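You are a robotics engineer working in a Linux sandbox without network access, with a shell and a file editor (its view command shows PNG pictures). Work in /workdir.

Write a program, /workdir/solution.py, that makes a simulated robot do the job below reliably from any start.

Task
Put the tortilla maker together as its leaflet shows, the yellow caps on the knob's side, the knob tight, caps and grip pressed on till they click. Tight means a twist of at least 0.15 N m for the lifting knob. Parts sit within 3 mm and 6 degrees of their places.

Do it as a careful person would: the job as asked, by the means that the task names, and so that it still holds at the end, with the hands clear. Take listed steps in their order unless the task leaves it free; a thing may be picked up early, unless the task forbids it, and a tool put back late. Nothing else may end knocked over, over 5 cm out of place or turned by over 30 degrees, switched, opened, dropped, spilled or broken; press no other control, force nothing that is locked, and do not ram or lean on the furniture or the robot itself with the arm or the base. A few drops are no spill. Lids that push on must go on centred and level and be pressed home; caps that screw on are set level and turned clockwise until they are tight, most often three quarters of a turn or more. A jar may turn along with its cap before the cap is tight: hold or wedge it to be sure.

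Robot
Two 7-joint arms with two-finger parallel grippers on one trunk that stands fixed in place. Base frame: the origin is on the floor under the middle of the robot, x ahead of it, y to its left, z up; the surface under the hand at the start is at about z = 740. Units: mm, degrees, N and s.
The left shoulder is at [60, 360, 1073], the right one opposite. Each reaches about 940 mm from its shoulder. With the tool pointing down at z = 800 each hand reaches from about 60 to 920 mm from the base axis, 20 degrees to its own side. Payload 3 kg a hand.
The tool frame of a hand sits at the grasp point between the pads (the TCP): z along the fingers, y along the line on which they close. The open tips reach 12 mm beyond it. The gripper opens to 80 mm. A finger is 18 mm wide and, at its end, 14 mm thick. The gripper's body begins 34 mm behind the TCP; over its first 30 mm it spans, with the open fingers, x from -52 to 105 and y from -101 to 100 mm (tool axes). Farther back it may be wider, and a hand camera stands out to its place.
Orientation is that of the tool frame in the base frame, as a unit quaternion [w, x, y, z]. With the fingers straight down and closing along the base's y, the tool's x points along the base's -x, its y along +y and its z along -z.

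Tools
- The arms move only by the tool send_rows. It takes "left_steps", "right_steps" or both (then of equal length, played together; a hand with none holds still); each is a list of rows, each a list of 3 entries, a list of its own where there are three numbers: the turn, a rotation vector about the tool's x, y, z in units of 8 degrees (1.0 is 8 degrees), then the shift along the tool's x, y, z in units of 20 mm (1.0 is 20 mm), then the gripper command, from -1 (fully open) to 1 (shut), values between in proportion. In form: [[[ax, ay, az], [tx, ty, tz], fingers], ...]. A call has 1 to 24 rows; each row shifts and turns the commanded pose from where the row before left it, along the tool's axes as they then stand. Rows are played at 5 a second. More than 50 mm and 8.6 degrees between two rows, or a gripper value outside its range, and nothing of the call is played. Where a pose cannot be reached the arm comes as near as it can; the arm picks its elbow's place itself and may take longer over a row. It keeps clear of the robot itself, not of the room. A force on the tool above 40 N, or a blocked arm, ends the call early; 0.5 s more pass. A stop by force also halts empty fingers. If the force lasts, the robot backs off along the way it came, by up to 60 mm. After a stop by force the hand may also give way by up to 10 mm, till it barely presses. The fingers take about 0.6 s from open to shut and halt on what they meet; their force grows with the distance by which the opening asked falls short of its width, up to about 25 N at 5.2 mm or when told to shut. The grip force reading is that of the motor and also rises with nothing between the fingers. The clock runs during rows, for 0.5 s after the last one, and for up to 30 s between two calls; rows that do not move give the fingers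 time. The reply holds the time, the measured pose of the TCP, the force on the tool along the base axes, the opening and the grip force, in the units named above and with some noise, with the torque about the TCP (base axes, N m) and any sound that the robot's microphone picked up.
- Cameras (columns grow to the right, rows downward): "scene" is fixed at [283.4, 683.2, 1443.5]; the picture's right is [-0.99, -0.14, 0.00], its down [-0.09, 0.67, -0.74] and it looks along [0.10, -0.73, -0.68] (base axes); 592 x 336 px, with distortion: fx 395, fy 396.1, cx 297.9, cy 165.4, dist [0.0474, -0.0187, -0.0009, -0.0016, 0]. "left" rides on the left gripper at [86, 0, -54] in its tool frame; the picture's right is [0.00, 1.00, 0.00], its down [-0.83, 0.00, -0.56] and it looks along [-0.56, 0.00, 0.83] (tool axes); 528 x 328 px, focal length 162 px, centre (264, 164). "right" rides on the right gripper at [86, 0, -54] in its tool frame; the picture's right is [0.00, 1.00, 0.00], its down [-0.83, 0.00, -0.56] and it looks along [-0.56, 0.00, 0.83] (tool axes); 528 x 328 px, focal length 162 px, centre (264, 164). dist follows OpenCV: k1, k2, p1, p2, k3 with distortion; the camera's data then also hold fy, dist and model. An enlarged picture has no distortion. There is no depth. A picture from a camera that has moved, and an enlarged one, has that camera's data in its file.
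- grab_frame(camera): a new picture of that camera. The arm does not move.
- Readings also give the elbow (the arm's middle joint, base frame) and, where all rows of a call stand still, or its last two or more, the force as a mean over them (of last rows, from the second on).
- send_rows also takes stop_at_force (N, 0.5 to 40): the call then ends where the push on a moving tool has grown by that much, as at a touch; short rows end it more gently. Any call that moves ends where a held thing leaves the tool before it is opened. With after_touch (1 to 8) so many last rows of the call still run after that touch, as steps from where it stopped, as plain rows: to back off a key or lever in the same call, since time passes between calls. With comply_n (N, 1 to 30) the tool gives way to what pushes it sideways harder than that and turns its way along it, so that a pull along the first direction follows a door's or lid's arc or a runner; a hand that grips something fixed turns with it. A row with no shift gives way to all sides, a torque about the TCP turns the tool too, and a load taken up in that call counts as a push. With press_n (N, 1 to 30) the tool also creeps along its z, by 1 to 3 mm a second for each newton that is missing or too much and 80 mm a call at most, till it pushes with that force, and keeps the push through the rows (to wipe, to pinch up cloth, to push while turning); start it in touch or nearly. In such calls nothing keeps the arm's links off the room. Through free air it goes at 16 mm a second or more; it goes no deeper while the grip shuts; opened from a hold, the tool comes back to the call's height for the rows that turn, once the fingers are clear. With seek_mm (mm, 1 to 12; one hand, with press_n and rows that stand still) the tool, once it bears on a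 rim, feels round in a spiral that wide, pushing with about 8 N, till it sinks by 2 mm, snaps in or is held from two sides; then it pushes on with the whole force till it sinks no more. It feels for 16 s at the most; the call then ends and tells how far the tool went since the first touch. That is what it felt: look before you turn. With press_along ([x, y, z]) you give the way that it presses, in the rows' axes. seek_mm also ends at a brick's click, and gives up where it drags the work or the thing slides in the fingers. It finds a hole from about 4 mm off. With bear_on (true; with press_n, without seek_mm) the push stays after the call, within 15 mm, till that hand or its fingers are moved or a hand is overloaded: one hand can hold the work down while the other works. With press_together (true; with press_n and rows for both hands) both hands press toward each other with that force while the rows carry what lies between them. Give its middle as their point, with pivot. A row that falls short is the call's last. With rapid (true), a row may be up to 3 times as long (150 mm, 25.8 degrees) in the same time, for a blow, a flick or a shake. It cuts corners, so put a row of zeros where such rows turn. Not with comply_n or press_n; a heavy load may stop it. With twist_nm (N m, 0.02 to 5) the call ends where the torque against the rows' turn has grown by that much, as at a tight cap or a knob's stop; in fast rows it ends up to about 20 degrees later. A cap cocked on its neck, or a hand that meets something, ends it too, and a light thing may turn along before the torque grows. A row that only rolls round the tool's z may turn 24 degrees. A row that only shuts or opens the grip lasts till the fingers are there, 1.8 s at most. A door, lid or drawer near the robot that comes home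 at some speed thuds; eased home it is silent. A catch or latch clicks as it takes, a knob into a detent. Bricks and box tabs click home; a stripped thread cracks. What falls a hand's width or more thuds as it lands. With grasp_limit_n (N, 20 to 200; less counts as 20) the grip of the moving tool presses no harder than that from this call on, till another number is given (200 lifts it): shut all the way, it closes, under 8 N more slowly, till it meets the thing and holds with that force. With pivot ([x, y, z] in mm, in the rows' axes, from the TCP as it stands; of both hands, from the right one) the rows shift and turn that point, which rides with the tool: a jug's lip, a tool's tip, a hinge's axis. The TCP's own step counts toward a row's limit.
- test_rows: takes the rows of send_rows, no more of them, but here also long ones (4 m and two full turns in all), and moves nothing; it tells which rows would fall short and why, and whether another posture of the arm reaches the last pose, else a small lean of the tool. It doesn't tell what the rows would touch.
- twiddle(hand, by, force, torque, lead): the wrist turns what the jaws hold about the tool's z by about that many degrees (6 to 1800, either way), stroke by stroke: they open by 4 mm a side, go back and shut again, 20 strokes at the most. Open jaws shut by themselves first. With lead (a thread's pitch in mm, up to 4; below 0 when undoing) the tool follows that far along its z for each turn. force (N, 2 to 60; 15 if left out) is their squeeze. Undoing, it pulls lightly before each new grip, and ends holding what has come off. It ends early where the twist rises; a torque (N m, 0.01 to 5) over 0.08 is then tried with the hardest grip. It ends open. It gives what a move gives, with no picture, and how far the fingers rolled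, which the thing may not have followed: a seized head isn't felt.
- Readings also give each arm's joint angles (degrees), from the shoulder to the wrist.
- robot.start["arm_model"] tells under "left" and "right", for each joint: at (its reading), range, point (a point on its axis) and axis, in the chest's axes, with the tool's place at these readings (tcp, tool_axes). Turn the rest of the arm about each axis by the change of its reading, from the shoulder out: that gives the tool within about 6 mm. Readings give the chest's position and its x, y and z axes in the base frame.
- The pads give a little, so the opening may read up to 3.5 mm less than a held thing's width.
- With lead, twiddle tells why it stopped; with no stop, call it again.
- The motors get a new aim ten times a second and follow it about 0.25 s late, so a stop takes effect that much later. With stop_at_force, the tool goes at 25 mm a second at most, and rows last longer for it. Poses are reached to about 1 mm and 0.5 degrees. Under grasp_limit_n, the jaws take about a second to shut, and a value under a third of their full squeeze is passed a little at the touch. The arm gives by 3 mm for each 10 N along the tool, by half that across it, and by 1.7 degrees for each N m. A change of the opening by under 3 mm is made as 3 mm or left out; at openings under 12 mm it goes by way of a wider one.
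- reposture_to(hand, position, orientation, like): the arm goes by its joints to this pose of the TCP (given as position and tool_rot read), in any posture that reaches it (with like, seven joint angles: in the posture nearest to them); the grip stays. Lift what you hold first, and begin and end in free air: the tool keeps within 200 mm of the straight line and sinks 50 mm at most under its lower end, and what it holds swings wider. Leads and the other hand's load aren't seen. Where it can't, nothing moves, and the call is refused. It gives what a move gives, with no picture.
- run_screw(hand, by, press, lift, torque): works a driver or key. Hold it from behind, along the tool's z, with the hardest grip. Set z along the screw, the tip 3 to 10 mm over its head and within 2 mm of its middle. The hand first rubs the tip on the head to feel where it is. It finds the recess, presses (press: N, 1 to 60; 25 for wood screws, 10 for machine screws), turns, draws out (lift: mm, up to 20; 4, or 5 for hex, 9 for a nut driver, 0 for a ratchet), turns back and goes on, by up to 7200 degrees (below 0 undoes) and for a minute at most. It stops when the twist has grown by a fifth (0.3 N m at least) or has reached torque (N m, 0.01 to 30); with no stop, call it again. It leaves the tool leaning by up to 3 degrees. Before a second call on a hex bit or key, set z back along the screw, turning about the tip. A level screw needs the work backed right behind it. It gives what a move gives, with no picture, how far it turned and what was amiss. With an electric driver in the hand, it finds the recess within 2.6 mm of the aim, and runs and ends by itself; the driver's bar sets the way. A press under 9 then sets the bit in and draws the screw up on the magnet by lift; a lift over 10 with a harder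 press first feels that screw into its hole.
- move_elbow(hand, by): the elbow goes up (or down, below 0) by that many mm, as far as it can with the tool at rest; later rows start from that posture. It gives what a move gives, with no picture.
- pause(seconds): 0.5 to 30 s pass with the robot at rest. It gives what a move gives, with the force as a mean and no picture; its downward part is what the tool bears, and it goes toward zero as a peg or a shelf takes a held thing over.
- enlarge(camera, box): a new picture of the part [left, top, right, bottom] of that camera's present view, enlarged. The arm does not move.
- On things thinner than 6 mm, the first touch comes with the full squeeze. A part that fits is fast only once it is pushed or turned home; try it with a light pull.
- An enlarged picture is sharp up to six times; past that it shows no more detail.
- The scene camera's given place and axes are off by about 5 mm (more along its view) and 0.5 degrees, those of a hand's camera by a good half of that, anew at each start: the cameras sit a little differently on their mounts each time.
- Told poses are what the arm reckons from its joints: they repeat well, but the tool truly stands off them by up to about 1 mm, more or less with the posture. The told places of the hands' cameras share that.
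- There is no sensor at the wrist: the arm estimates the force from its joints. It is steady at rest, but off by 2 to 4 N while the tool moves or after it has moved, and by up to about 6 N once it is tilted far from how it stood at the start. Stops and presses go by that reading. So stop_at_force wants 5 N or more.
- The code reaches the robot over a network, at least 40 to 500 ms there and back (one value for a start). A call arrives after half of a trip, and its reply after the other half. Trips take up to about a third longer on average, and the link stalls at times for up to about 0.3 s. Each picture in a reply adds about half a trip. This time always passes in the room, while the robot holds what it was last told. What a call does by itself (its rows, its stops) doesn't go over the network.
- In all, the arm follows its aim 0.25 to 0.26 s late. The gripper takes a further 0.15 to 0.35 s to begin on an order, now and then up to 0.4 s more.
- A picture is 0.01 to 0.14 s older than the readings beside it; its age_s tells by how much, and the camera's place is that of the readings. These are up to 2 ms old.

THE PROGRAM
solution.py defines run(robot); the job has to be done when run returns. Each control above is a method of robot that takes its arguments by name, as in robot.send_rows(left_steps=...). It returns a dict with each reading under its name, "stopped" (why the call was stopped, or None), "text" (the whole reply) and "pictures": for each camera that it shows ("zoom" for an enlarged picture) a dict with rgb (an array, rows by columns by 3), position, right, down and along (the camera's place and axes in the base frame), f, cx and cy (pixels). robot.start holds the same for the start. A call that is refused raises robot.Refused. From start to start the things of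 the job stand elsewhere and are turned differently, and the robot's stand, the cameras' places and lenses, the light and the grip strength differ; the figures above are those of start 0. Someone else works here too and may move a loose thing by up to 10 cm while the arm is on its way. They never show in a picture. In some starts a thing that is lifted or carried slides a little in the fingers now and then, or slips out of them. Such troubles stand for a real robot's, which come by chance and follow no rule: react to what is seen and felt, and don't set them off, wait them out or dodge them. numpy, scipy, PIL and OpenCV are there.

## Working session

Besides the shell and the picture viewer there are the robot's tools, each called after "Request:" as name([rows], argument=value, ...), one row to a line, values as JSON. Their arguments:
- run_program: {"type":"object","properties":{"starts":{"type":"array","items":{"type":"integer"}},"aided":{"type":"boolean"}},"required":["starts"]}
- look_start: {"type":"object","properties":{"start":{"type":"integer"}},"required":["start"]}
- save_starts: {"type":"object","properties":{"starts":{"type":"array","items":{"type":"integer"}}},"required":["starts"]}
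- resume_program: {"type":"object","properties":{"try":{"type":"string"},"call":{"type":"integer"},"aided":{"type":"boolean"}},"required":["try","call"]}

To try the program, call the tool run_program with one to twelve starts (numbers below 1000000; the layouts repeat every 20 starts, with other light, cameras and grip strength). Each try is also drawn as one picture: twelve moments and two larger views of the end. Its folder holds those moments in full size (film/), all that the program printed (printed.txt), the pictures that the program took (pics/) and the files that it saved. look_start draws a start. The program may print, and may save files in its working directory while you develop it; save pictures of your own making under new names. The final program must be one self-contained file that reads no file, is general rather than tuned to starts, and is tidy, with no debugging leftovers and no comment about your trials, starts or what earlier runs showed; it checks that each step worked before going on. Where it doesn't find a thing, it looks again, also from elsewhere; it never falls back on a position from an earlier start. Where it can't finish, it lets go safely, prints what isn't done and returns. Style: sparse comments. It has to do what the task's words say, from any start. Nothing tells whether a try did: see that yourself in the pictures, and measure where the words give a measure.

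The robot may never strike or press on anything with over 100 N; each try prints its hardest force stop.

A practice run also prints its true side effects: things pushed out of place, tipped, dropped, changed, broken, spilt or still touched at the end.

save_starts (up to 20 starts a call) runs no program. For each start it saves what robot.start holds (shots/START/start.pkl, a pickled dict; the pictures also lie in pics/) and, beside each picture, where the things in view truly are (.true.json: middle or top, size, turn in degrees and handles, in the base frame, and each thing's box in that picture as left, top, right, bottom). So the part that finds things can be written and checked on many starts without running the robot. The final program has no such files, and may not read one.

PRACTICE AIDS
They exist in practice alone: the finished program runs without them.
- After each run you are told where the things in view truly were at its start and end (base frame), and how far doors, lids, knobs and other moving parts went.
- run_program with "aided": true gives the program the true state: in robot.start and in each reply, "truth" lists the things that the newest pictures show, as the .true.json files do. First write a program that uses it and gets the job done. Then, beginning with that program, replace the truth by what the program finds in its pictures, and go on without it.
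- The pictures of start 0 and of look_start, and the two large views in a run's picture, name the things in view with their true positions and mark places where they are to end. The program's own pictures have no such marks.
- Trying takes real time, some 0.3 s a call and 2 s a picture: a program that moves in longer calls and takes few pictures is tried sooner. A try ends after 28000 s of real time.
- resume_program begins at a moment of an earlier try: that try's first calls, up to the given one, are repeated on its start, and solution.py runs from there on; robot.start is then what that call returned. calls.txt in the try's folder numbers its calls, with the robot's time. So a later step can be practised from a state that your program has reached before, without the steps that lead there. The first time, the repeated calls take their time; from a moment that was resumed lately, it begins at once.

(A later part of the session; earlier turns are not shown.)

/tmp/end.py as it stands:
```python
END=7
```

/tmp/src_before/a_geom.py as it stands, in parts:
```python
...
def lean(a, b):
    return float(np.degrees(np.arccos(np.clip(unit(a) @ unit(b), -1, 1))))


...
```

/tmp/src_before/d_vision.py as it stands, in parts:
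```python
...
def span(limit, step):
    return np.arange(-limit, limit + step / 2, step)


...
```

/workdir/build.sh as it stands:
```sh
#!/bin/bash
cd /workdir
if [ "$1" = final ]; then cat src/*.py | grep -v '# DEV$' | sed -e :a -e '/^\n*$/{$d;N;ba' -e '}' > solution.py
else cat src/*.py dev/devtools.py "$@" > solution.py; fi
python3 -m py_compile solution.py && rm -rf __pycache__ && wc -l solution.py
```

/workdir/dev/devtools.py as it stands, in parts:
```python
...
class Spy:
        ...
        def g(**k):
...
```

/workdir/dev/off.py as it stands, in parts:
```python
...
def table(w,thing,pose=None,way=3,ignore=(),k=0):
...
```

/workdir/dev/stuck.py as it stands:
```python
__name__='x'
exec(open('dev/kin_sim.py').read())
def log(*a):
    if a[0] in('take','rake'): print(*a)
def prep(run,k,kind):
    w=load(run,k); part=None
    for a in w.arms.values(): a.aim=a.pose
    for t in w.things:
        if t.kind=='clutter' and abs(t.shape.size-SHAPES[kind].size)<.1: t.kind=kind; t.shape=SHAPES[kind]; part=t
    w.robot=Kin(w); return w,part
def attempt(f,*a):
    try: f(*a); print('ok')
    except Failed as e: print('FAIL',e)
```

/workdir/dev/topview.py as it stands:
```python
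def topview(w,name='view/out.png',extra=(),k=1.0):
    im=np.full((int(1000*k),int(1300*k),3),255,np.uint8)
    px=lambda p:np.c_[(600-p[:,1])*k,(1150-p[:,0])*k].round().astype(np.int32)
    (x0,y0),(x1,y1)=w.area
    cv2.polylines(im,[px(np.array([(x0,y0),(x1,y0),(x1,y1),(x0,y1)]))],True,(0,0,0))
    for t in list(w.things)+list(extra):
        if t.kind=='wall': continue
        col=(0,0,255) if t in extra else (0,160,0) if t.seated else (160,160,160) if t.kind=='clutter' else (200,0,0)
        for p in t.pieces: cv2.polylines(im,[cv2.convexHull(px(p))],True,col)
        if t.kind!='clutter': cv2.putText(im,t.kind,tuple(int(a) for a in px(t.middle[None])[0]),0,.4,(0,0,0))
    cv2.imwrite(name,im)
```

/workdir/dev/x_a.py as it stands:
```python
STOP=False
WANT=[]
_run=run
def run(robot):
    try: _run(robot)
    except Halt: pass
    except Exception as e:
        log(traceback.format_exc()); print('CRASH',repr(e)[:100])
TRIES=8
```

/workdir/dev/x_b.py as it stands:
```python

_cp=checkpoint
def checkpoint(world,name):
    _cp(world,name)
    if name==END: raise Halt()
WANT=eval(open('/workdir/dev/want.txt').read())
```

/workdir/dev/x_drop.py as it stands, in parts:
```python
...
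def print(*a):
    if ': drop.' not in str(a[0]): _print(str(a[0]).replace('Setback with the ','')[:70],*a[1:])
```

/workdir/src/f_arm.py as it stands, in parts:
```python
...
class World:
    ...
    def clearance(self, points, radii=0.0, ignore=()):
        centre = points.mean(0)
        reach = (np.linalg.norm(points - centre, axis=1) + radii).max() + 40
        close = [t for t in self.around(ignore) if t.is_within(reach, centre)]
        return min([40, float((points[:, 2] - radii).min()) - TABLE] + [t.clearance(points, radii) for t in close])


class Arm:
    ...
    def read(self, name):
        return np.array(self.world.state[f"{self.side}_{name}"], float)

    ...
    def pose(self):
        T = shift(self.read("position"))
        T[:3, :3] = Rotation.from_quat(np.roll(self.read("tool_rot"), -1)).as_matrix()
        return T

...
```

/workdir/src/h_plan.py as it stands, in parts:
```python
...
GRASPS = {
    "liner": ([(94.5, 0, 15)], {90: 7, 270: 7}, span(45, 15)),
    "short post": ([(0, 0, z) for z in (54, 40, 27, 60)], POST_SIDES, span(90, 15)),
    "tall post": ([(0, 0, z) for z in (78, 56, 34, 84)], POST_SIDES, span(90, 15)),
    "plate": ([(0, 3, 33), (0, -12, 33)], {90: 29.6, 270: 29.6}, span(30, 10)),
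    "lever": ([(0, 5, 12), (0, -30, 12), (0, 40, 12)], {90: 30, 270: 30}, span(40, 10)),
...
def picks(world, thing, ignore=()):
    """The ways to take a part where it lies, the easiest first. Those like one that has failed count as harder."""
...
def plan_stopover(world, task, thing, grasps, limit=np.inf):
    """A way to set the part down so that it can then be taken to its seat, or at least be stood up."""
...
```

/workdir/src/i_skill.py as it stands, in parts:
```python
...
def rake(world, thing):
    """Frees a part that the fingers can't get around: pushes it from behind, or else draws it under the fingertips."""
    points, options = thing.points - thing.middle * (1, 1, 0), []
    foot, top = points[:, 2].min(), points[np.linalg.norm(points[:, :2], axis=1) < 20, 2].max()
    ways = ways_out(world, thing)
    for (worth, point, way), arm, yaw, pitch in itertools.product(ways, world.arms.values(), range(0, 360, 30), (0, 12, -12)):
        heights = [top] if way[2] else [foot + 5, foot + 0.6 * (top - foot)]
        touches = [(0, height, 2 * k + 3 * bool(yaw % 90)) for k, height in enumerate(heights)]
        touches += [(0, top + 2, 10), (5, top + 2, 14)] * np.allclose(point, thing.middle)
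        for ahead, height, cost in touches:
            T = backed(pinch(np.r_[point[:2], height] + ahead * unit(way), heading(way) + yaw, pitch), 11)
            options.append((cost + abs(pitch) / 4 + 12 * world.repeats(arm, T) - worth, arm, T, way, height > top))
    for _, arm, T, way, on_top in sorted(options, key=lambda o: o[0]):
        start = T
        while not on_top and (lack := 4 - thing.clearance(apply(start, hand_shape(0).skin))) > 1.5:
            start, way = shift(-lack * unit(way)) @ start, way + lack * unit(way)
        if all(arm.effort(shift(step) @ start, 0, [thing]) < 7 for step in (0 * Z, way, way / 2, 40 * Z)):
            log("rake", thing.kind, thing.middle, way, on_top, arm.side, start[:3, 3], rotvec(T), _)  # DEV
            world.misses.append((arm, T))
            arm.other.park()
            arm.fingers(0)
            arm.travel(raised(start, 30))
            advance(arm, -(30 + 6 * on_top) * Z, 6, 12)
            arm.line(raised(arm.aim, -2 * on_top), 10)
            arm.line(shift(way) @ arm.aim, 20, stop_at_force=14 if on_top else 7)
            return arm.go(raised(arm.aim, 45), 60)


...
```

View /workdir/runs/070_start288/film.png

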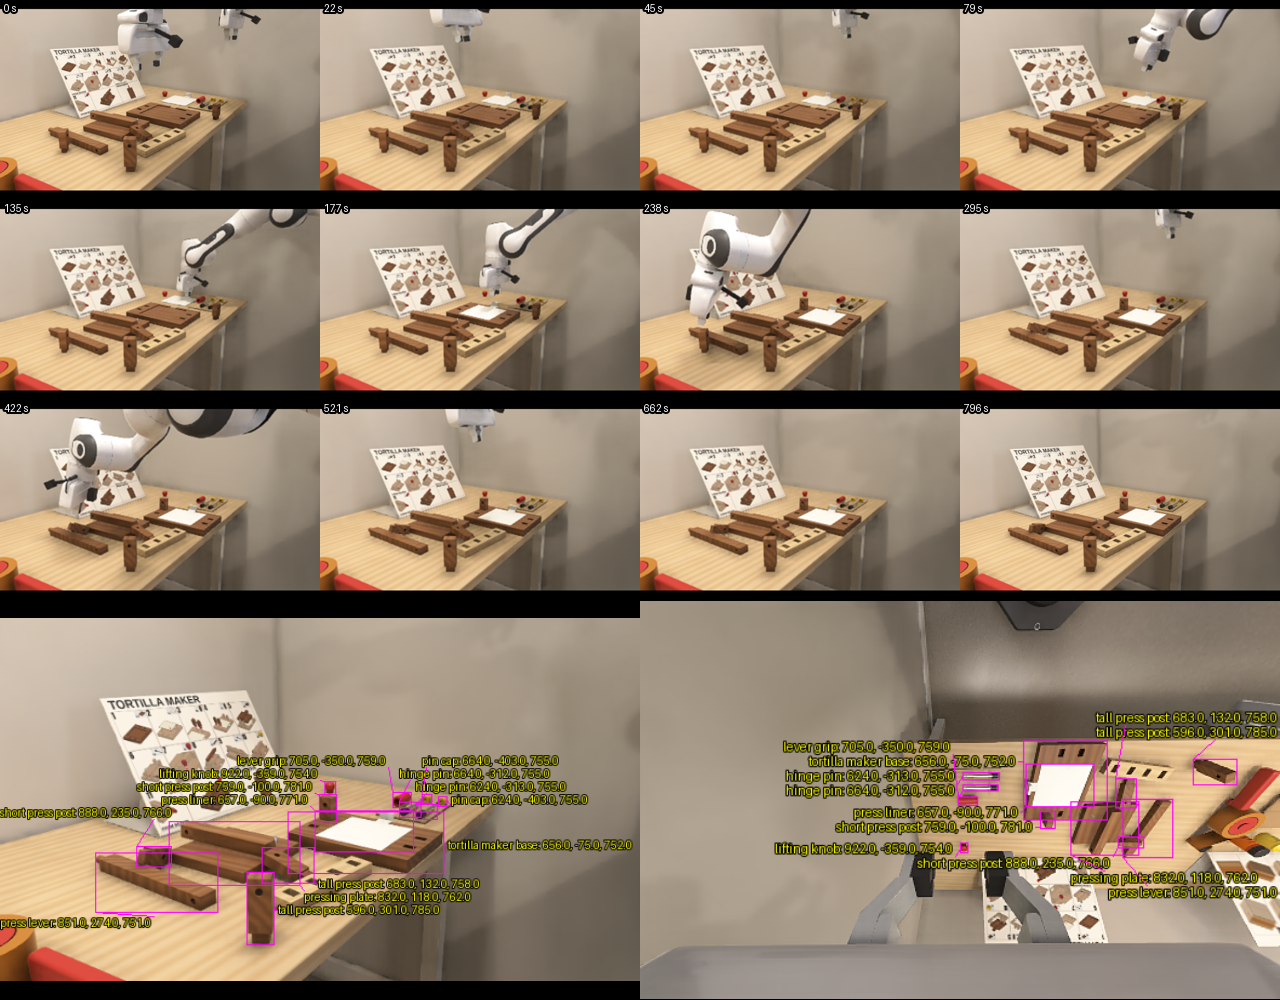

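```bash
cd /workdir && cat dev/off.py && cat > /tmp/t.py <<'E'
exec(open('dev/stuck.py').read())
w,part=prep('070_start288','f298','short post')
print(part.pose.round(2), part.middle)
for t in w.things:
    if t is not part and t.clearance(part.points)<60: print(t.kind,t.middle,t.clearance(part.points), t.seated)
print(len(picks(w,part)))
for t in w.things:
    if t is not part and t.clearance(part.points)<60 and t.kind in GRASPS:
        p=picks(w,t)
        print(t.kind,len(picks(w,part,[t])),len(p), plan_stopover(w,None,t,p) is not None)
print(len(picks(w,part,w.things)))
topview(w)
E
time python3 /tmp/t.py
```

```text
import glob
for f in sorted(glob.glob('/workdir/src/*.py'))+['/workdir/dev/devtools.py']: exec(compile(open(f).read(),f,'exec'))
class Fake:
    start={}; Refused=Exception; n=0; clock=0; t0=time.time()
SPY=Fake()
def log(*a): print(*a)
def show(*a): pass
def load(run,k): return restore(Fake(),f'/workdir/runs/{run}/cp_{k}.pkl')
def load(run,k):
    global CP
    d=pickle.load(open(f'/workdir/runs/{run}/cp_{k}.pkl','rb')); CP=((run,k),d); r=Fake(); r.start=d['start']
    w=World(r); dev_restore(w); return w
_load=load
def load(run,k):
    w=_load(run,k) if not isinstance(k,str) else None
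    if w is None:
        global CP
        d=pickle.load(open(f'/workdir/runs/{run}/cp_{k}.pkl','rb')); CP=((run,0),d); r=Fake(); r.start=d['start']; w=World(r); dev_restore(w)
    d=CP[1]; w.state.update(d.get('state',{}))
    for h,(i,hold,e) in d.get('held',{}).items(): a=w.arms[h]; a.held,a.hold,a.entry=w.things[i],hold,e
    return w
def why(arm,q0,q1):
    w=arm.world; worst={}
    for q in np.linspace(q0,q1,30):
        T=arm.chain.forward(q)[0]
        for t in w.around():
            for n,c in (('hand',t.clearance(apply(T,hand_shape(round(arm.gap)).skin))),('links',t.clearance(*arm.links(q))),('held',t.clearance(apply(T@arm.hold,arm.held.shape.skin)) if arm.held else 99)):
                if c<14: worst[n,t.kind]=round(min(c,worst.get((n,t.kind),99)))
        c=arm.apart(q,arm.other.read('joint angles'))
        if c<14: worst['arm']=round(min(c,worst.get('arm',99)))
    return worst
exec(open('/workdir/dev/topview.py').read())
def load_views(path):
    d=pickle.load(open(path,'rb')); out=[]
    for p in d['views']:
        v=View(dict(rgb=cv2.imdecode(p['png'],1),f=p['f'],cx=p['c'][0],cy=p['c'][1]),p['pose'],Thing('hand',p['tool'],hand_shape(p['gap']))); v.tint=p['tint']; out.append(v)
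    return out,unpack_things(d['things']),d['area']
def sheet(ims,cols=3,name='out'):
    ims=list(ims)
    while len(ims)%cols: ims.append(np.zeros_like(ims[0]))
    cv2.imwrite(f'/workdir/view/{name}.png',np.vstack([np.hstack(ims[i:i+cols]) for i in range(0,len(ims),cols)]))
def reason(arm,T,opening,ignore=()):
    w=arm.world; q,cost=arm.chain.solve(T,passes=1)
    if q is None: return 'ik'
    if arm.apart(q,arm.other.home_joints)<15: return 'apart'
    pieces=hand_shape(round(opening)).pieces; c,s=arm.links(q)
    for n,p,r in (('fing',apply(T,np.vstack(pieces[:6])),0),('body',apply(T,np.vstack(pieces[6:])),2),('wrist',c[:3],s[:3]+10),('fore',c[3:-1],s[3:-1]+10),('elbow',c[-1:],s[-1:]+10)):
        if (p[:,2]-r).min()-TABLE<.8: return n+'-table'
        for t in w.around(ignore):
            if (d:=t.clearance(p,r))<.8: return f'{n}-{t.kind[:5]}{d:.0f}'
    return f'{arm.effort(T,opening,ignore):.0f}'
def table(w,thing,pose=None,way=3,ignore=(),k=0):
    pose=max(same_poses(thing),key=lambda T:T[2,2]) if pose is None else pose
    point,widths,pitches=GRASPS[thing.kind]; point=point[k]
    for arm in w.arms.values():
        for yaw,width in widths.items():
            o=[]
            for p in pitches:
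                T=pose@backed(pinch(point,yaw,p),way)
                if T[2,2]<=-.45 and abs(T[2,1])<=.55: o.append(f'{p:.0f}:'+reason(arm,T,width+8,ignore))
            if o: print(' ',arm.side[0],yaw,' '.join(o))
def shot(run,n,w=None):
    """View of call n of a run (uses the calibrated mounts of w)"""
    import json
    w=w or load(run,1); raw=open(f'/workdir/runs/{run}/raw.txt').read(); i=raw.index(f'#{n} enlarge'); side='left' if "'left'" in raw[i:i+45] else 'right'
    first=int(re.match(r'#(\d+)',raw).group(1)); off=0
    gap=float(re.findall(side+r'_finger_gap: ([\d.]+)',raw[:i])[-1]); a=w.arms[side]
    f=sorted(glob.glob(f'/workdir/runs/{run}/pics/*_zoom.png'),key=lambda f:int(f.split('/')[-1].split('_')[0]))[len(re.findall(r'^#\d+ enlarge',raw[:i],re.M))][:-4]; p=json.load(open(f+'.json')); p['rgb']=cv2.imread(f+'.png')[:,:,::-1].copy()
    tool=told_pose(p)@inv(a.told_mount); v=View(p,tool@a.mount,Thing('hand',tool,hand_shape(round(gap)))); v.tint=a.tint; return v
def raw_view(run,n,w,side,gap=26):
    import json
    a=w.arms[side]; f=f'/workdir/runs/{run}/pics/{n:03d}_zoom'; p=json.load(open(f+'.json')); p['rgb']=cv2.imread(f+'.png')[:,:,::-1].copy()
    tool=told_pose(p)@inv(a.told_mount); v=View(p,tool@a.mount,Thing('hand',tool,hand_shape(round(gap)))); v.tint=a.tint; return v
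def raw_scan(run,first,w):
    ns=sorted(int(f.split('/')[-1].split('_')[0]) for f in glob.glob(f'/workdir/runs/{run}/pics/*_zoom.png')); ns=[n for n in ns if n>=first][:32]
    return [raw_view(run,n,w,'left' if k<16 else 'right') for k,n in enumerate(ns)]
[[  0.97  -0.08  -0.24 881.11]
 [ -0.25  -0.44  -0.86 268.39]
 [ -0.03   0.89  -0.45 782.91]
 [  0.     0.     0.     1.  ]] [873.33 239.9  768.19]
wall [ 550.  -686.5 1000. ] 40.0 False
leaflet [1081.65  -79.03  870.1 ] 40.0 False
base [656.55 -74.64 751.12] 40.0 False
liner [657.05 -89.52 770.23] 40.0 True
plate [832.78 118.85 762.  ] 4.189686109387566 False
lever [850.64 272.99 750.5 ] 0.5179750280939288 False
holder [612.27 133.93 750.  ] 40.0 False
rest [ 666.99 -349.61  747.  ] 40.0 False
grip [ 705.96 -346.27  758.5 ] 40.0 False
pin [ 623.65 -311.15  754.5 ] 40.0 False
pin [ 663.65 -310.79  754.5 ] 40.0 False
cap [ 624.45 -401.69  754.5 ] 40.0 False
cap [ 664.45 -401.34  754.5 ] 40.0 False
short post [759.79 -99.61 780.19] 40.0 True
tall post [596.18 300.61 784.5 ] 40.0 False
tall post [683.88 137.15 757.43] 40.0 False
knob [ 921.93 -358.28  751.5 ] 40.0 False
clutter [682. 488. 782.] 40.0 False
0
liner 0 88 True
plate 0 42 False
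lever 0 34 True
grip 0 13 True
pin 0 39 True
pin 0 33 True
cap 0 20 True
cap 0 20 True
short post 0 287 True
tall post 0 348 True
tall post 0 89 True
knob 0 72 True
0
real	0m24.694s
user	0m24.122s
sys	0m0.211s
```

```bash
cd /workdir && cat > /tmp/t.py <<'E'
exec(open('dev/stuck.py').read())
for cp in ('f240','f298','f589'):
    w,part=prep('070_start288',cp,'short post')
    print(part.pose.round(2))
    GRASPS['short post']=GRASPS['short post'][:2]+(span(135,15),)
    for k in range(3): table(w,part,k=k)
    print([(g.arm.side,round(g.cost,1),round(lean(g.tool[:3,2],-Z))) for g in picks(w,part)])
E
time python3 /tmp/t.py; cat src/e_kin.py
```

```text
[[ -0.98  -0.03   0.2  863.97]
 [  0.19  -0.48   0.86 200.32]
 [  0.08   0.88   0.48 745.5 ]
 [  0.     0.     0.     1.  ]]
  l 90 0:ik 15:ik 30:ik 45:ik 60:ik 75:ik 90:ik 105:ik 120:ik
  l 270 -120:ik -105:ik -90:ik -75:ik -60:ik -45:ik -30:ik -15:ik 0:ik
  r 90 0:ik 15:ik 30:ik 45:ik 60:ik 75:ik 90:ik 105:ik 120:ik
  r 270 -120:ik -105:ik -90:ik -75:ik -60:ik -45:ik -30:ik -15:ik 0:ik
  l 90 0:ik 15:ik 30:ik 45:ik 60:ik 75:ik 90:ik 105:ik 120:ik
  l 270 -120:ik -105:ik -90:ik -75:ik -60:ik -45:ik -30:ik -15:ik 0:ik
  r 90 0:ik 15:ik 30:ik 45:ik 60:ik 75:ik 90:ik 105:ik 120:ik
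  r 270 -120:ik -105:ik -90:ik -75:ik -60:ik -45:ik -30:ik -15:ik 0:ik
  l 90 0:ik 15:ik 30:ik 45:ik 60:ik 75:ik 90:ik 105:ik 120:ik
  l 270 -120:ik -105:ik -90:ik -75:ik -60:ik -45:ik -30:ik -15:ik 0:ik
  r 90 0:ik 15:ik 30:ik 45:ik 60:ik 75:ik 90:ik 105:ik 120:ik
  r 270 -120:ik -105:ik -90:ik -75:ik -60:ik -45:ik -30:ik -15:ik 0:ik
[]
[[  0.97  -0.08  -0.24 881.11]
 [ -0.25  -0.44  -0.86 268.39]
 [ -0.03   0.89  -0.45 782.91]
 [  0.     0.     0.     1.  ]]
  l 90 60:ik 75:ik 90:ik 105:ik 120:ik 135:ik
  l 270 -135:ik -120:ik -105:ik -90:ik -75:ik -60:ik
  r 90 60:ik 75:ik 90:ik 105:ik 120:ik 135:ik
  r 270 -135:ik -120:ik -105:ik -90:ik -75:ik -60:ik
  l 90 60:ik 75:ik 90:ik 105:ik 120:ik 135:ik
  l 270 -135:ik -120:ik -105:ik -90:ik -75:ik -60:ik
  r 90 60:ik 75:ik 90:ik 105:ik 120:ik 135:ik
  r 270 -135:ik -120:ik -105:ik -90:ik -75:ik -60:ik
  l 90 60:ik 75:ik 90:ik 105:ik 120:ik 135:ik
  l 270 -135:ik -120:ik -105:ik -90:ik -75:ik -60:ik
  r 90 60:ik 75:ik 90:ik 105:ik 120:ik 135:ik
  r 270 -135:ik -120:ik -105:ik -90:ik -75:ik -60:ik
[]
[[  0.99   0.03   0.16 882.64]
 [  0.16  -0.35  -0.92 266.52]
 [  0.02   0.94  -0.35 776.51]
 [  0.     0.     0.     1.  ]]
  l 90 60:ik 75:ik 90:ik 105:ik 120:ik 135:ik
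  l 270 -135:ik -120:ik -105:ik -90:ik -75:ik -60:ik
  r 90 60:ik 75:ik 90:ik 105:ik 120:ik 135:ik
  r 270 -135:ik -120:ik -105:ik -90:ik -75:ik -60:ik
  l 90 60:ik 75:ik 90:ik 105:ik 120:ik 135:ik
  l 270 -135:ik -120:ik -105:ik -90:ik -75:ik -60:ik
  r 90 60:ik 75:ik 90:ik 105:ik 120:ik 135:ik
  r 270 -135:ik -120:ik -105:ik -90:ik -75:ik -60:ik
  l 90 60:ik 75:ik 90:ik 105:ik 120:ik 135:ik
  l 270 -135:ik -120:ik -105:ik -90:ik -75:ik -60:ik
  r 90 60:ik 75:ik 90:ik 105:ik 120:ik 135:ik
  r 270 -135:ik -120:ik -105:ik -90:ik -75:ik -60:ik
[]
# ---------------------------------------------------------------- kinematics

def spin(v, axis, a):
    c, s = np.cos(a)[..., None], np.sin(a)[..., None]
    return v * c + np.cross(axis, v) * s + axis * (v @ axis)[..., None] * (1 - c)


def spin_angle(axis, u, v):
    return np.arctan2(np.cross(u, v) @ axis, np.sum(u * v, -1) - (u @ axis) * (v @ axis))


def two_spins(first, second, u, v, branch):
    """Angles about two crossing axes, taken in this order, that bring u to v."""
    k = first @ second
    a, b = (u @ first - k * (v @ second)) / (1 - k * k), (v @ second - k * (u @ first)) / (1 - k * k)
    rest = (np.sum(u * u, -1) - a * a - b * b - 2 * a * b * k) / (1 - k * k)
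    c = branch * np.sqrt(np.where(rest < 0, np.nan, rest))
    mid = a[..., None] * first + b[..., None] * second + c[..., None] * np.cross(first, second)
    return spin_angle(first, u, mid), spin_angle(second, mid, v)


class Chain:
    """Forward and inverse kinematics of one arm."""

    def __init__(self, model, chest):
        self.zero = np.array(model["at"])
        self.low, self.high = np.array(model["range"]).T
        self.points = apply(chest, model["point"])
        self.axes = unit(np.array(model["axis"]) @ chest[:3, :3].T)
        self.tool = chest @ frame(model["tcp"], model["tool_axes"])
        self.shoulder = self.points[0]

    def forward(self, q):
        """The tool's pose, and a point and the axis of each joint."""
        T, points, axes = np.eye(4), [], []
        for point, axis, a in zip(self.points, self.axes, q - self.zero):
            points.append(apply(T, point))
            axes.append(T[:3, :3] @ axis)
            step = turn(axis, a)
            step[:3, 3] = point - step[:3, :3] @ point
            T = T @ step
        return T @ self.tool, points, axes

    def postures(self, T, rolls):
        """Joint angles that reach T with the last joint at each of the rolls, and how awkward each is."""
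        P, A = self.points, self.axes
        S, W = self.shoulder, P[4]
        if np.linalg.norm(T[:3, 3] - 207 * T[:3, 2] - S) > 810:
            return np.zeros((0, 7)), np.zeros(0)
        G = T @ inv(self.tool)
        t7, b1, b2 = (g.ravel() for g in np.meshgrid(np.radians(rolls - self.zero[6]), (1, -1), (1, -1)))
        seen = spin(apply(inv(G), S) - P[6], A[6], t7) + P[6] - W
        u, v = W - P[3], S - P[3]
        cosine = (u @ u + v @ v - np.sum(seen ** 2, 1)) / (2 * np.linalg.norm(u) * np.linalg.norm(v))
        folded = spin_angle(A[3], u, v)
        t4 = folded - np.sign(folded) * np.arccos(np.where(np.abs(cosine) > 1, np.nan, cosine))
        t6, t5 = two_spins(A[5], A[4], seen, spin(v, A[3], -t4) - u, b1)
        keep = np.isfinite(t5)
        t4, t5, t6, t7, b2 = (a[keep] for a in (t4, t5, t6, t7, b2))
        upper = np.array([A[2], A[3], -v])[:, None]
        for axis, t in zip(A[3:], (t4, t5, t6, t7)):
            upper = spin(upper, axis, -t)
        upper = upper @ G[:3, :3].T
        t2, t1 = two_spins(A[1], A[0], A[2], upper[0], b2)
        t3 = spin_angle(A[2], A[3], spin(spin(upper[1], A[0], -t1), A[1], -t2))
        q = np.degrees(np.stack([t1, t2, t3, t4, t5, t6, t7], 1)) + self.zero
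        q[:, :6] = (q[:, :6] + 180) % 360 - 180
        spare = np.minimum(q - self.low, self.high - q) * (1, 1, 1, 2, 1, 1, 0.7)
        spare[:, 3] = np.minimum(spare[:, 3], q[:, 3] - 28)
        swivel, rise = upper[1:, :, 2]
        cost = np.sum(np.clip(1 - spare / 25, 0, None) ** 2, 1) * 4 + (q[:, 2] / 40) ** 2 + (q[:, 4] / 70) ** 4 + 8 * swivel ** 2
        good = (spare.min(1) > 6) & (rise > -50) & (np.abs(q[:, 2]) < 105) & (np.abs(swivel) < 0.75)
        return q[good], cost[good]

    def solve(self, T, near=None, passes=2):
        """The easiest posture for T, or the one closest to near, and how awkward it is."""
        rolls, best = np.arange(self.low[6], self.high[6], 2.0), (None, np.inf)
        for _ in range(passes):
            q, cost = self.postures(T, rolls)
            if not len(q):
                break
            k = np.argmin(cost if near is None else cost + np.sum(((q - near) / 30) ** 2, 1))
            best, rolls = (q[k], cost[k]), q[k, 6] + np.linspace(-2, 2, 81)
        return best


real	0m1.814s
user	0m1.480s
sys	0m0.152s
```

```bash
cd /workdir && sed -i 's/range(0, 360, 30), (0, 12, -12)):/range(0, 360, 30), span(24, 12)):/' src/i_skill.py && sed -i 's/POST_SIDES, span(90, 15))/POST_SIDES, span(120, 15))/' src/h_plan.py && grep -n "span(" src/*.py | head -30 && cat > /tmp/t.py <<'E'
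exec(open('dev/stuck.py').read())
for cp in ('f240','f298','f589'):
    w,part=prep('070_start288',cp,'short post')
    w.misses=[]
    t0=time.time(); attempt(rake,w,part); print(time.time()-t0)
E
time python3 /tmp/t.py; cat src/f_arm.py
```

```text
src/d_vision.py:132:def span(limit, step):
src/e_find.py:5:    spots = np.stack(np.meshgrid(span(180, 12) + 650, span(480, 12), TABLE), -1).reshape(-1, 3)
src/e_find.py:70:        foot = np.outer(span(205, 10), Y) + Z
src/e_find.py:113:    yaws = span(40, 2) if kind == "leaflet" else range(0, 360, 4 if large else 15)
src/e_find.py:136:    moves = moves_about(host.pose, *(span(half, 3) for half in host.shape.hi[:2]), 0, 0, 0, 0)
src/e_find.py:178:    slide = span(15, 3) if shape.is_large else span(6, 2)
src/e_find.py:179:    moves = moves_about(shift(thing.middle), slide, slide, 0, 0, 0, span(2, 2) if shape.is_large else span(14, 7))
src/e_find.py:199:    tilts = span(28, 4) if shape.is_large else span(42, 7)
src/e_find.py:200:    moves = moves_about(shift(thing.middle), span(8, 4), span(8, 4), 0, tilts, tilts, 0)
src/f_arm.py:315:                moves = moves_about(self.mount, span(8, 1), span(8, 1), span(15, 1.5), 0, 0, 0)
src/g_look.py:113:    points = points + 0.3 * (points.mean(0) - points) if thing.kind != "pin" else apply(thing.pose, np.outer(span(5, 1) + 9, X))
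src/g_look.py:145:        moves = moves_about(shift(whole.middle), span(112, 8), span(112, 8), 0, 0, 0, span(44, 4))
src/g_look.py:191:        moves = moves_about(tool, span(14, 2), 0, span(14, 2), 0, span(60, 3), 0)
src/h_plan.py:6:    "liner": ([(94.5, 0, 15)], {90: 7, 270: 7}, span(45, 15)),
src/h_plan.py:7:    "short post": ([(0, 0, z) for z in (54, 40, 27, 60)], POST_SIDES, span(120, 15)),
src/h_plan.py:8:    "tall post": ([(0, 0, z) for z in (78, 56, 34, 84)], POST_SIDES, span(120, 15)),
src/h_plan.py:9:    "plate": ([(0, 3, 33), (0, -12, 33)], {90: 29.6, 270: 29.6}, span(30, 10)),
src/h_plan.py:10:    "lever": ([(0, 5, 12), (0, -30, 12), (0, 40, 12)], {90: 30, 270: 30}, span(40, 10)),
src/h_plan.py:11:    "pin": ([(7, 0, 0), (5, 0, 0), (40, 0, 0), (72, 0, 0)], {0: 18}, (*span(20, 10), -38, 38, -56, 56)),
src/h_plan.py:12:    "cap": ([(12.5, 0, 0.6), (14, 0, 0.6), (5, 0, 0)], {180: 16.5}, span(60, 10)),
src/h_plan.py:13:    "grip": ([(32, 0, 0), (44, 0, 0), (14, 0, 0)], {0: 26, 180: 26}, span(60, 15)),
src/h_plan.py:14:    "knob": ([(0, 0, 20), (0, 0, 16)], {0: 28}, span(150, 15)),
src/h_plan.py:48:    level = min((thing.pose @ turn(axis, a) for a in span(90, 0.5)), key=lambda T: abs(T[2, 1]))
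src/i_skill.py:213:    for (worth, point, way), arm, yaw, pitch in itertools.product(ways, world.arms.values(), range(0, 360, 30), span(24, 12)):
src/j_steps.py:286:    for sense, tilt, roll in itertools.product((1, -1), (0, 15, 30, 42), span(30, 15)):
rake short post [870.73 228.54 761.23] [-98.26  26.33   0.  ] False left [892.55 202.67 776.31] [171.61 -22.59  36.48] -43.24713978234692
ok
24.965869426727295
rake short post [873.33 239.9  768.19] [-109.22    0.      0.  ] False left [902.89 220.91 779.65] [176.07  -0.    37.42] -36.197036595929035
ok
15.101708889007568
rake short post [887.95 236.07 764.96] [-157.11    0.      0.  ] False left [914.12 215.76 776.81] [176.07  -0.    37.42] -28.58401860901685
ok
13.74988055229187
# ---------------------------------------------------------------- an arm

class World:
    """The link to the robot, its newest readings and the things that it knows of."""

    def __init__(self, robot):
        self.robot = robot
        self.state = dict(robot.start)
        self.things = []
        self.area = None
        self.heights = [TABLE]  # of the base's underside, as measured so far
        self.sways = itertools.cycle((0, 30, -25))  # each survey looks from other places
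        self.heard = ""
        self.misses = []  # the arms and poses that the present step has tried in vain
        self.last_held = {}  # for each kind of part, where it was last in the fingers
        self.arms = {side: Arm(self, side) for side in HANDS}

    def call(self, control, **arguments):
        reply = getattr(self.robot, control)(**arguments)
        self.state.update(reply)
        self.heard += reply["text"]
        for arm in (arm for arm in self.arms.values() if arm.held):
            self.last_held[arm.held.kind] = arm.pose @ arm.hold
            if arm.gap < 2.5:
                thing, arm.held = arm.held, None
                thing.pose = self.last_held[thing.kind]
                arm.aim = arm.pose
                if min(t.clearance(thing.points) for t in self.assembly) > 0:
                    self.forget(thing)
                raise Failed(f"the {thing.kind} slipped out of the fingers")
        return reply

    def play(self, paths, **options):
        """Sends each arm through its poses. Returns why it stopped early, if it did."""
        for first in range(0, max(map(len, paths.values())), 24):
            steps = {arm.side + "_steps": arm.rows(path[first:first + 24]) for arm, path in paths.items()}
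            stopped = self.call("send_rows", **steps, **options)["stopped"]
            if stopped or "press_n" in options:
                for arm in paths:
                    arm.aim = arm.pose
                return stopped
        return None

    def forget(self, thing):
        """Leaves the thing as a mere obstacle, to be sought anew in the next survey."""
        self.things[self.things.index(thing)] = Thing("clutter", thing.pose, thing.shape)

    def repeats(self, arm, T):
        """How often this arm has been at about this pose in vain."""
        return sum(arm is other and distance(T, U) < 30 and angle(T, U) < 25 for other, U in self.misses)

    def all(self, kind):
        return [t for t in self.things if t.kind == kind]

    def around(self, ignore=()):
        held = [arm.held for arm in self.arms.values()]
        return [t for t in self.things if t not in held and t not in ignore]

    def loose(self, kind):
        return [t for t in self.all(kind) if not t.seated]

    @property
    def base(self):
        return self.all("base")[0]

    @property
    def assembly(self):
        return [self.base] + [t for t in self.things if t.seated]

    def carry(self, move):
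        for thing in self.assembly:
            thing.pose = move @ thing.pose

    def clearance(self, points, radii=0.0, ignore=()):
        centre = points.mean(0)
        reach = (np.linalg.norm(points - centre, axis=1) + radii).max() + 40
        close = [t for t in self.around(ignore) if t.is_within(reach, centre)]
        return min([40, float((points[:, 2] - radii).min()) - TABLE] + [t.clearance(points, radii) for t in close])


class Arm:
    def __init__(self, world, side):
        self.world, self.side = world, side
        start = world.state
        self.chain = Chain(start["arm_model"][side], frame(start["chest position"], start["chest axes"]))
        self.aim = self.pose
        self.opening = 80.0
        self.held = self.hold = self.origin = self.entry = self.tint = None
        self.told_mount = self.mount = inv(self.pose) @ told_pose(start["pictures"][side])
        self.wide, self.pad_shots = start["pictures"][side], []
        self.home = pinch((450, 370 * SIDE[side], TABLE + 460))
        self.home_joints = self.chain.solve(self.home)[0]

    def read(self, name):
        return np.array(self.world.state[f"{self.side}_{name}"], float)

    @property
    def pose(self):
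        T = shift(self.read("position"))
        T[:3, :3] = Rotation.from_quat(np.roll(self.read("tool_rot"), -1)).as_matrix()
        return T

    @property
    def gap(self):
        return float(self.read("finger_gap"))

    @property
    def other(self):
        return self.world.arms[OTHER[self.side]]

    @property
    def is_parked(self):
        return distance(self.aim, self.home) < 30

    def rows(self, path):
        rows = []
        for T in path:
            step, self.aim = inv(self.aim) @ T, T
            rows.append([(rotvec(step) / 8).tolist(), (step[:3, 3] / 20).tolist(), 1 - self.opening / 40])
        return rows

    def path(self, T, speed):
        count = max(distance(self.aim, T) / (speed / 5), angle(self.aim, T) / 7, 1)
        return between(self.aim, T, int(np.ceil(count)))

    def line(self, T, speed=150, **options):
        return self.world.play({self: self.path(T, speed)}, **options)

    def go(self, T, speed=150, **options):
        """A straight move that must not meet anything."""
        stopped = self.line(T, speed, **options)
        if stopped or distance(self.pose, T) > 8 or angle(self.pose, T) > 4:
            self.aim = self.pose
            raise Failed(f"the {self.side} arm did not arrive ({stopped})")

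    def rest(self):
        return self.world.play({self: [self.aim]})

    def fingers(self, opening):
        if opening != self.opening:
            self.opening = float(opening)
            if self.rest():  # a stop halts the fingers too
                self.rest()

    def bear(self, thing, entry=None):
        """Notes that the thing now moves with the hand. entry is the hand's pose at which it is clear of the work."""
        self.held, self.hold, self.entry, self.origin = thing, inv(self.aim) @ thing.pose, entry, thing.pose

    def links(self, q):
        """Balls that cover the wrist and the forearm, whose lower end stands out toward the other arm."""
        T, points, axes = self.chain.forward(q)
        elbow, wrist = points[3:5]
        side = wrist + SIDE[self.side] * np.array([(0, -80), (70, -85), (140, -70)]) @ axes[4:6]
        centres = np.vstack([apply(T, [(0, 0, -150), (0, 0, -200), (0, 0, -250)]), side, np.linspace(wrist, elbow, 7)])
        return centres, np.array([48] * 3 + [52, 38, 38] + [72] * 6 + [105])

    def room(self, T):
        """How far the hand at T stays from everything on the table."""
        return self.world.clearance(apply(T, hand_shape(round(self.gap)).skin))

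    def link_room(self, q):
        """How far the arm stays from the things and from the other arm."""
        return np.array([self.world.clearance(*self.links(q)), self.apart(q, self.other.read("joint angles"))])

    def effort(self, T, opening, ignore=(), beside=None):
        """How awkward and how tight the pose is; infinite where it can't be taken."""
        def tightness(points, radii):
            room = self.world.clearance(points, radii, ignore)
            return 3 / room if room > 0.8 else np.inf

        pieces = hand_shape(round(opening)).pieces
        cost = tightness(apply(T, np.vstack(pieces[:6])), 0)
        q, awkward = self.chain.solve(T, passes=1) if np.isfinite(cost) else (None, 0)
        apart = 0 if q is None else self.apart(q, self.other.home_joints if beside is None else beside)
        if apart < 15:
            return np.inf
        centres, sizes = self.links(q)
        cost += tightness(apply(T, np.vstack(pieces[6:])), 2) + tightness(centres, sizes + 10)
        return cost + awkward + max(0, -SIDE[self.side] * T[1, 3]) / 200 + 30 / (apart - 10) - 1

    def apart(self, q, other_q):
        """The room between the two arms."""
        tools, balls = [], []
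        for arm, joints in ((self, q), (self.other, other_q)):
            tools.append(Thing("hand", arm.chain.forward(joints)[0], hand_shape(30)))
            balls.append(arm.links(joints))
        (a, ra), (b, rb) = balls
        return min((np.linalg.norm(a[:, None] - b, axis=2) - ra[:, None] - rb).min(), tools[0].clearance(b, rb),
                   tools[1].clearance(a, ra), tools[0].clearance(tools[1].points[::3]))

    def is_free(self, q0, q1, margin=14):
        """Whether the way between two postures, swung or straight, is clear. The links need no more room than they have now."""
        count = int(np.ceil(np.abs(q1 - q0).max() / 2.5)) + 1
        straight = np.linspace(*(self.chain.forward(q)[0][:3, 3] for q in (q0, q1)), count)
        needed = np.minimum(self.link_room(self.read("joint angles")) - 5, margin)
        for q, point in zip(np.linspace(q0, q1, count), straight):
            swung = self.chain.forward(q)[0]
            for T in (swung, shift(point - swung[:3, 3]) @ swung):
                if self.room(T) < margin or self.held and self.world.clearance(apply(T @ self.hold, self.held.shape.skin)) < margin:
                    return False
            if (self.link_room(q) < needed).any():
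                return False
        return True

    def lifted(self, T, height):
        """A pose above T, drawn away from the shoulder, the wall and the table's edge where they are close."""
        out = (T[:3, 3] - self.chain.shoulder) * (1, 1, 0)
        way = unit(out) * np.clip(370 - np.linalg.norm(out), 0, height) + height * Z
        if self.world.area is not None:
            inward = np.clip(self.world.area[0] + (90, 110) - T[:2, 3], 0, (2 * height, height / 2))
            way[:2] = max(way[0], inward[0]), way[1] + inward[1]
        return shift(way) @ T

    def perches(self, T, q):
        """The poses in free air that a straight move reaches from T, with their distances and postures."""
        def reached(pose, margin):
            there = self.chain.solve(pose, q)[0]
            free = there is not None and self.is_free(there, there) and self.is_free(q, there, margin)
            return [(distance(pose, T), pose, there)] if free else []

        found = [(0, T, q)] if self.is_free(q, q) else []
        for height in (25, 50, 80, 120, 170, 230):
            found += reached(self.lifted(T, height), 3) or reached(raised(T, height), -np.inf)
        for x, size in itertools.product((-1, 1), (25, 50)) if not self.other.is_parked else ():
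            found += reached(shift(x * size, SIDE[self.side] * size, size) @ T, 3)
        return found

    def route(self, T):
        """The pose to rise to, the postures to swing through, and the pose from which to come down to T."""
        goal = self.chain.solve(T)[0]
        if goal is None:
            raise Failed(f"a place is out of the {self.side} arm's reach")
        aside = lambda q, x, y: [self.chain.solve(shift(x, y * SIDE[self.side], 0) @ self.chain.forward(q)[0], q)[0]]
        detours = (lambda a, b: [], lambda a, b: aside((a + b) / 2, -80, 0), lambda a, b: aside(b, -30, 150),
                   lambda a, b: aside(a, -30, 150), lambda a, b: [np.r_[self.home_joints[:6], (a[6] + b[6]) / 2]])
        starts = self.perches(self.aim, self.read("joint angles"))
        if not starts:
            return self.lifted(self.aim, 40), None, None
        options = itertools.product(range(len(detours)), starts, self.perches(T, goal))
        length = lambda k, start, end: 25 * k * (k + 2) + start[0] + end[0] + max(start[0], end[0])
        for k, (_, first, a), (_, last, b) in sorted(options, key=lambda option: length(*option)):
            stops = detours[k](a, b) + [b]
            if stops[0] is not None and all(self.is_free(*leg) for leg in zip([a] + stops, stops)):
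                return first, stops, last
        raise Failed(f"no free way for the {self.side} arm")

    def has_route(self, T):
        try:
            return bool(self.route(T))
        except Failed:
            return False

    def travel(self, T):
        for _ in range(4):
            first, stops, last = self.route(T)
            if first is self.aim:
                break
            self.go(first)
        else:
            raise Failed(f"no free way for the {self.side} arm")
        for q in stops[:-1]:
            self.swing(self.chain.forward(q)[0], q)
        self.swing(last, stops[-1])
        if last is not T:
            self.go(T, 100)

    def swing(self, T, q):
        quaternion = np.roll(Rotation.from_matrix(T[:3, :3]).as_quat(), 1)
        try:
            stopped = self.world.call("reposture_to", hand=self.side, position=T[:3, 3].tolist(),
                                      orientation=quaternion.tolist(), like=q.tolist())["stopped"]
        except self.world.robot.Refused:
            now, start, path = self.read("joint angles"), self.aim, []
            for pose in [self.chain.forward(p)[0] for p in np.linspace(now, q, 12)[1:-1]] + [T]:
                path += self.path(pose, 150)
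                self.aim = pose
            self.aim = start
            stopped = self.world.play({self: path})
        self.aim = T
        if stopped or distance(self.pose, T) > 8 or angle(self.pose, T) > 4:
            self.aim = self.pose
            raise Failed(f"the {self.side} arm did not arrive ({stopped})")

    def park(self):
        if not self.is_parked:
            self.travel(self.home)

    def picture(self, points=None, box=None):
        """The camera's picture, enlarged to a box or to what holds the points (tool frame)."""
        size = np.array(self.wide["rgb"].shape[1::-1])
        if box is None:
            uv = np.clip(View(self.wide, self.mount).project(points), 0, size)
            half = size / 2 * np.clip(((np.ptp(uv, axis=0) + 12) / size).max(), 1 / 6, 1)
            middle = np.clip((uv.min(0) + uv.max(0)) / 2, half, size - half)
            box = np.r_[middle - half, middle + half] / np.tile(size, 2)
        pixels = [int(round(v)) for v in np.tile(size, 2) * box]
        return self.world.robot.enlarge(camera=self.side, box=pixels)["pictures"]["zoom"]

    def look(self, points=None, box=None):
        """A view of the points (base frame), or of a share of the whole picture."""
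        picture = self.picture(None if points is None else apply(inv(self.pose), points), box)
        tool = told_pose(picture) @ inv(self.told_mount)
        view = View(picture, tool @ self.mount, Thing("hand", tool, hand_shape(round(self.gap))))
        view.tint = self.tint
        return view

    def calibrate(self):
        """Finds where the camera truly sits on the hand, from the finger pads at two openings."""
        self.mount, self.pad_shots = self.told_mount, []
        for opening in (80, 26):
            self.fingers(opening)
            pads = pad_shape(self.gap)
            if not self.pad_shots:
                view = View(self.picture([(0, -70, -10), (0, 70, -10), (0, 0, 25)]), self.mount)
                moves = moves_about(self.mount, span(8, 1), span(8, 1), span(15, 1.5), 0, 0, 0)
                fits = [fit([view], pads, move, (3, 3, 3, 0, 0, 1), (1.5, 1, 0.5), axes=self.mount)
                        for move in moves[np.argsort(-sweep([view], pads, np.eye(4), moves, 0.6))[:40]]]
                self.mount = inv(max(fits, key=lambda r: r[1])[0]) @ self.mount
            halves = np.array_split(pads.edges[:, :3], 2)
            self.pad_shots += [(View(self.picture(half), self.mount), pads) for half in halves]
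        self.fit_mount()

    def fit_mount(self, views=(), thing=None):
        """Fits the camera's place to the pads, and its aim to views of one thing from several sides."""
        shots = self.pad_shots + [(view, thing.shape) for view in views]

        def placed(view, v):
            in_tool = inv(view.hand.pose) @ thing.pose @ motion(v[6:]) if view.hand else np.eye(4)
            return view.pose @ inv(self.mount @ motion(v)) @ in_tool

        x, sigma = np.zeros(12), np.array([3, 3, 3, 0.5, 0.5, 0.5, 9, 9, 9, 0.01, 0.01, 3])
        for reach in (1.2, 0.8, 0.5, 0.3, 0.25):
            traces = [{**t, "weight": t["weight"] * (0.1 if view.hand else 1)} for view, shape in shots
                      for t in trace_all([view], shape, placed(view, x), reach * (5 if view.hand else 1))]
            x = robust_step(lambda v: np.concatenate([misses([t], placed(t["view"], v)) for t in traces]), x, sigma, traces)
        score = np.mean([support([view], pads, placed(view, x), tolerance=0.2) for view, pads in self.pad_shots])
        log("mount", self.side, x, score, thing and (thing.pose @ motion(x[6:]))[:3, 3], [round(support([v], thing.shape, placed(v, x)), 2) for v in views])  # DEV
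        if score < 0.6:
            raise Failed(f"the {self.side} camera does not show its fingers")
        self.mount = self.mount @ motion(x)


real	0m54.972s
user	0m52.776s
sys	0m0.124s
```

```bash
cd /workdir && echo "[('070_start288','f240',4)]" > dev/want.txt && echo "END=5" > /tmp/end.py && ./build.sh dev/x_a.py dev/x_b.py /tmp/end.py && sed -n 238,243p runs/070_start288/calls.txt | cut -c1-150
```

```text
2538 solution.py
238 339.3 s send_rows
239 342.4 s send_rows
240 343.8 s send_rows
241 344.7 s send_rows
242 345.5 s send_rows
243 350.9 s reposture_to
```

Request:
resume_program(try="070_start288", call=240)

```text
start 288: the program ran to its end; ended at 836 s after 427 calls; force stops 0; side effects: none; picture: runs/071_start288/film.png
truly, at the start (base frame, mm): tortilla maker base middle [746.0, -76.0, 752.0], turned -89.0 degrees; press liner middle [813.0, -342.0, 751.0], turned -90.0 degrees; short press post middle [560.0, -176.0, 773.0], turned 171.0 degrees; short press post middle [822.0, 328.0, 773.0], turned -142.0 degrees; tall press post middle [596.0, 301.0, 785.0], turned -58.0 degrees; tall press post middle [684.0, 141.0, 758.0], turned 3.0 degrees; pressing plate middle [832.0, 118.0, 762.0], turned -87.0 degrees; press lever middle [851.0, 273.0, 751.0], turned -91.0 degrees; hinge pin middle [624.0, -313.0, 755.0], turned 1.0 degrees; hinge pin middle [664.0, -312.0, 755.0], turned 1.0 degrees; lifting knob middle [922.0, -359.0, 754.0], turned 117.0 degrees; pin cap middle [624.0, -403.0, 755.0], turned 1.0 degrees; pin cap middle [664.0, -403.0, 755.0], turned 1.0 degrees; lever grip middle [705.0, -350.0, 759.0], turned 1.0 degrees; post holder middle [612.0, 134.0, 750.0], turned -98.0 degrees; pin rest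 middle [666.0, -351.0, 747.0], turned -89.0 degrees
truly, at the end (base frame, mm): tortilla maker base middle [656.0, -75.0, 752.0], turned -89.0 degrees; press liner middle [657.0, -90.0, 771.0], turned -89.0 degrees; short press post middle [759.0, -100.0, 781.0], turned -89.0 degrees; short press post middle [775.0, 229.0, 764.0], turned 179.0 degrees; tall press post middle [596.0, 301.0, 785.0], turned -58.0 degrees; tall press post middle [683.0, 136.0, 758.0], turned 3.0 degrees; pressing plate middle [832.0, 118.0, 762.0], turned -87.0 degrees; press lever middle [849.0, 275.0, 751.0], turned -91.0 degrees; hinge pin middle [624.0, -313.0, 755.0], turned 1.0 degrees; hinge pin middle [664.0, -312.0, 755.0], turned 1.0 degrees; lifting knob middle [922.0, -359.0, 754.0], turned 117.0 degrees; pin cap middle [624.0, -403.0, 755.0], turned 1.0 degrees; pin cap middle [664.0, -403.0, 755.0], turned 1.0 degrees; lever grip middle [705.0, -350.0, 759.0], turned 1.0 degrees
Setback with the second short post: no way to bring the short post to its place.
300 no way to bring the short post to its place
Setback with the second short post: no way to bring the short post to its place.
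353 no way to bring the short post to its place
Setback with the second short post: no way to bring the short post to its place.
405 no way to bring the short post to its place
Setback with the second short post: no way to bring the short post to its place.
457 no way to bring the short post to its place
Setback with the second short post: no way to bring the short post to its place.
509 no way to bring the short post to its place
Setback with the second short post: no way to bring the short post to its place.
561 no way to bring the short post to its place
Setback with the second short post: no way to bring the short post to its place.
613 no way to bring the short post to its place
Setback with the second short post: no way to bring the short post to its place.
665 no way to bring the short post to its place
Not done: the second short post, the first tall post, the second tall post, drawing the base into reach, the plate, the plate's pin, the knob, straightening the plate, the lever, the lever's pin, the first cap, the second cap, the grip, straightening the lever.
```

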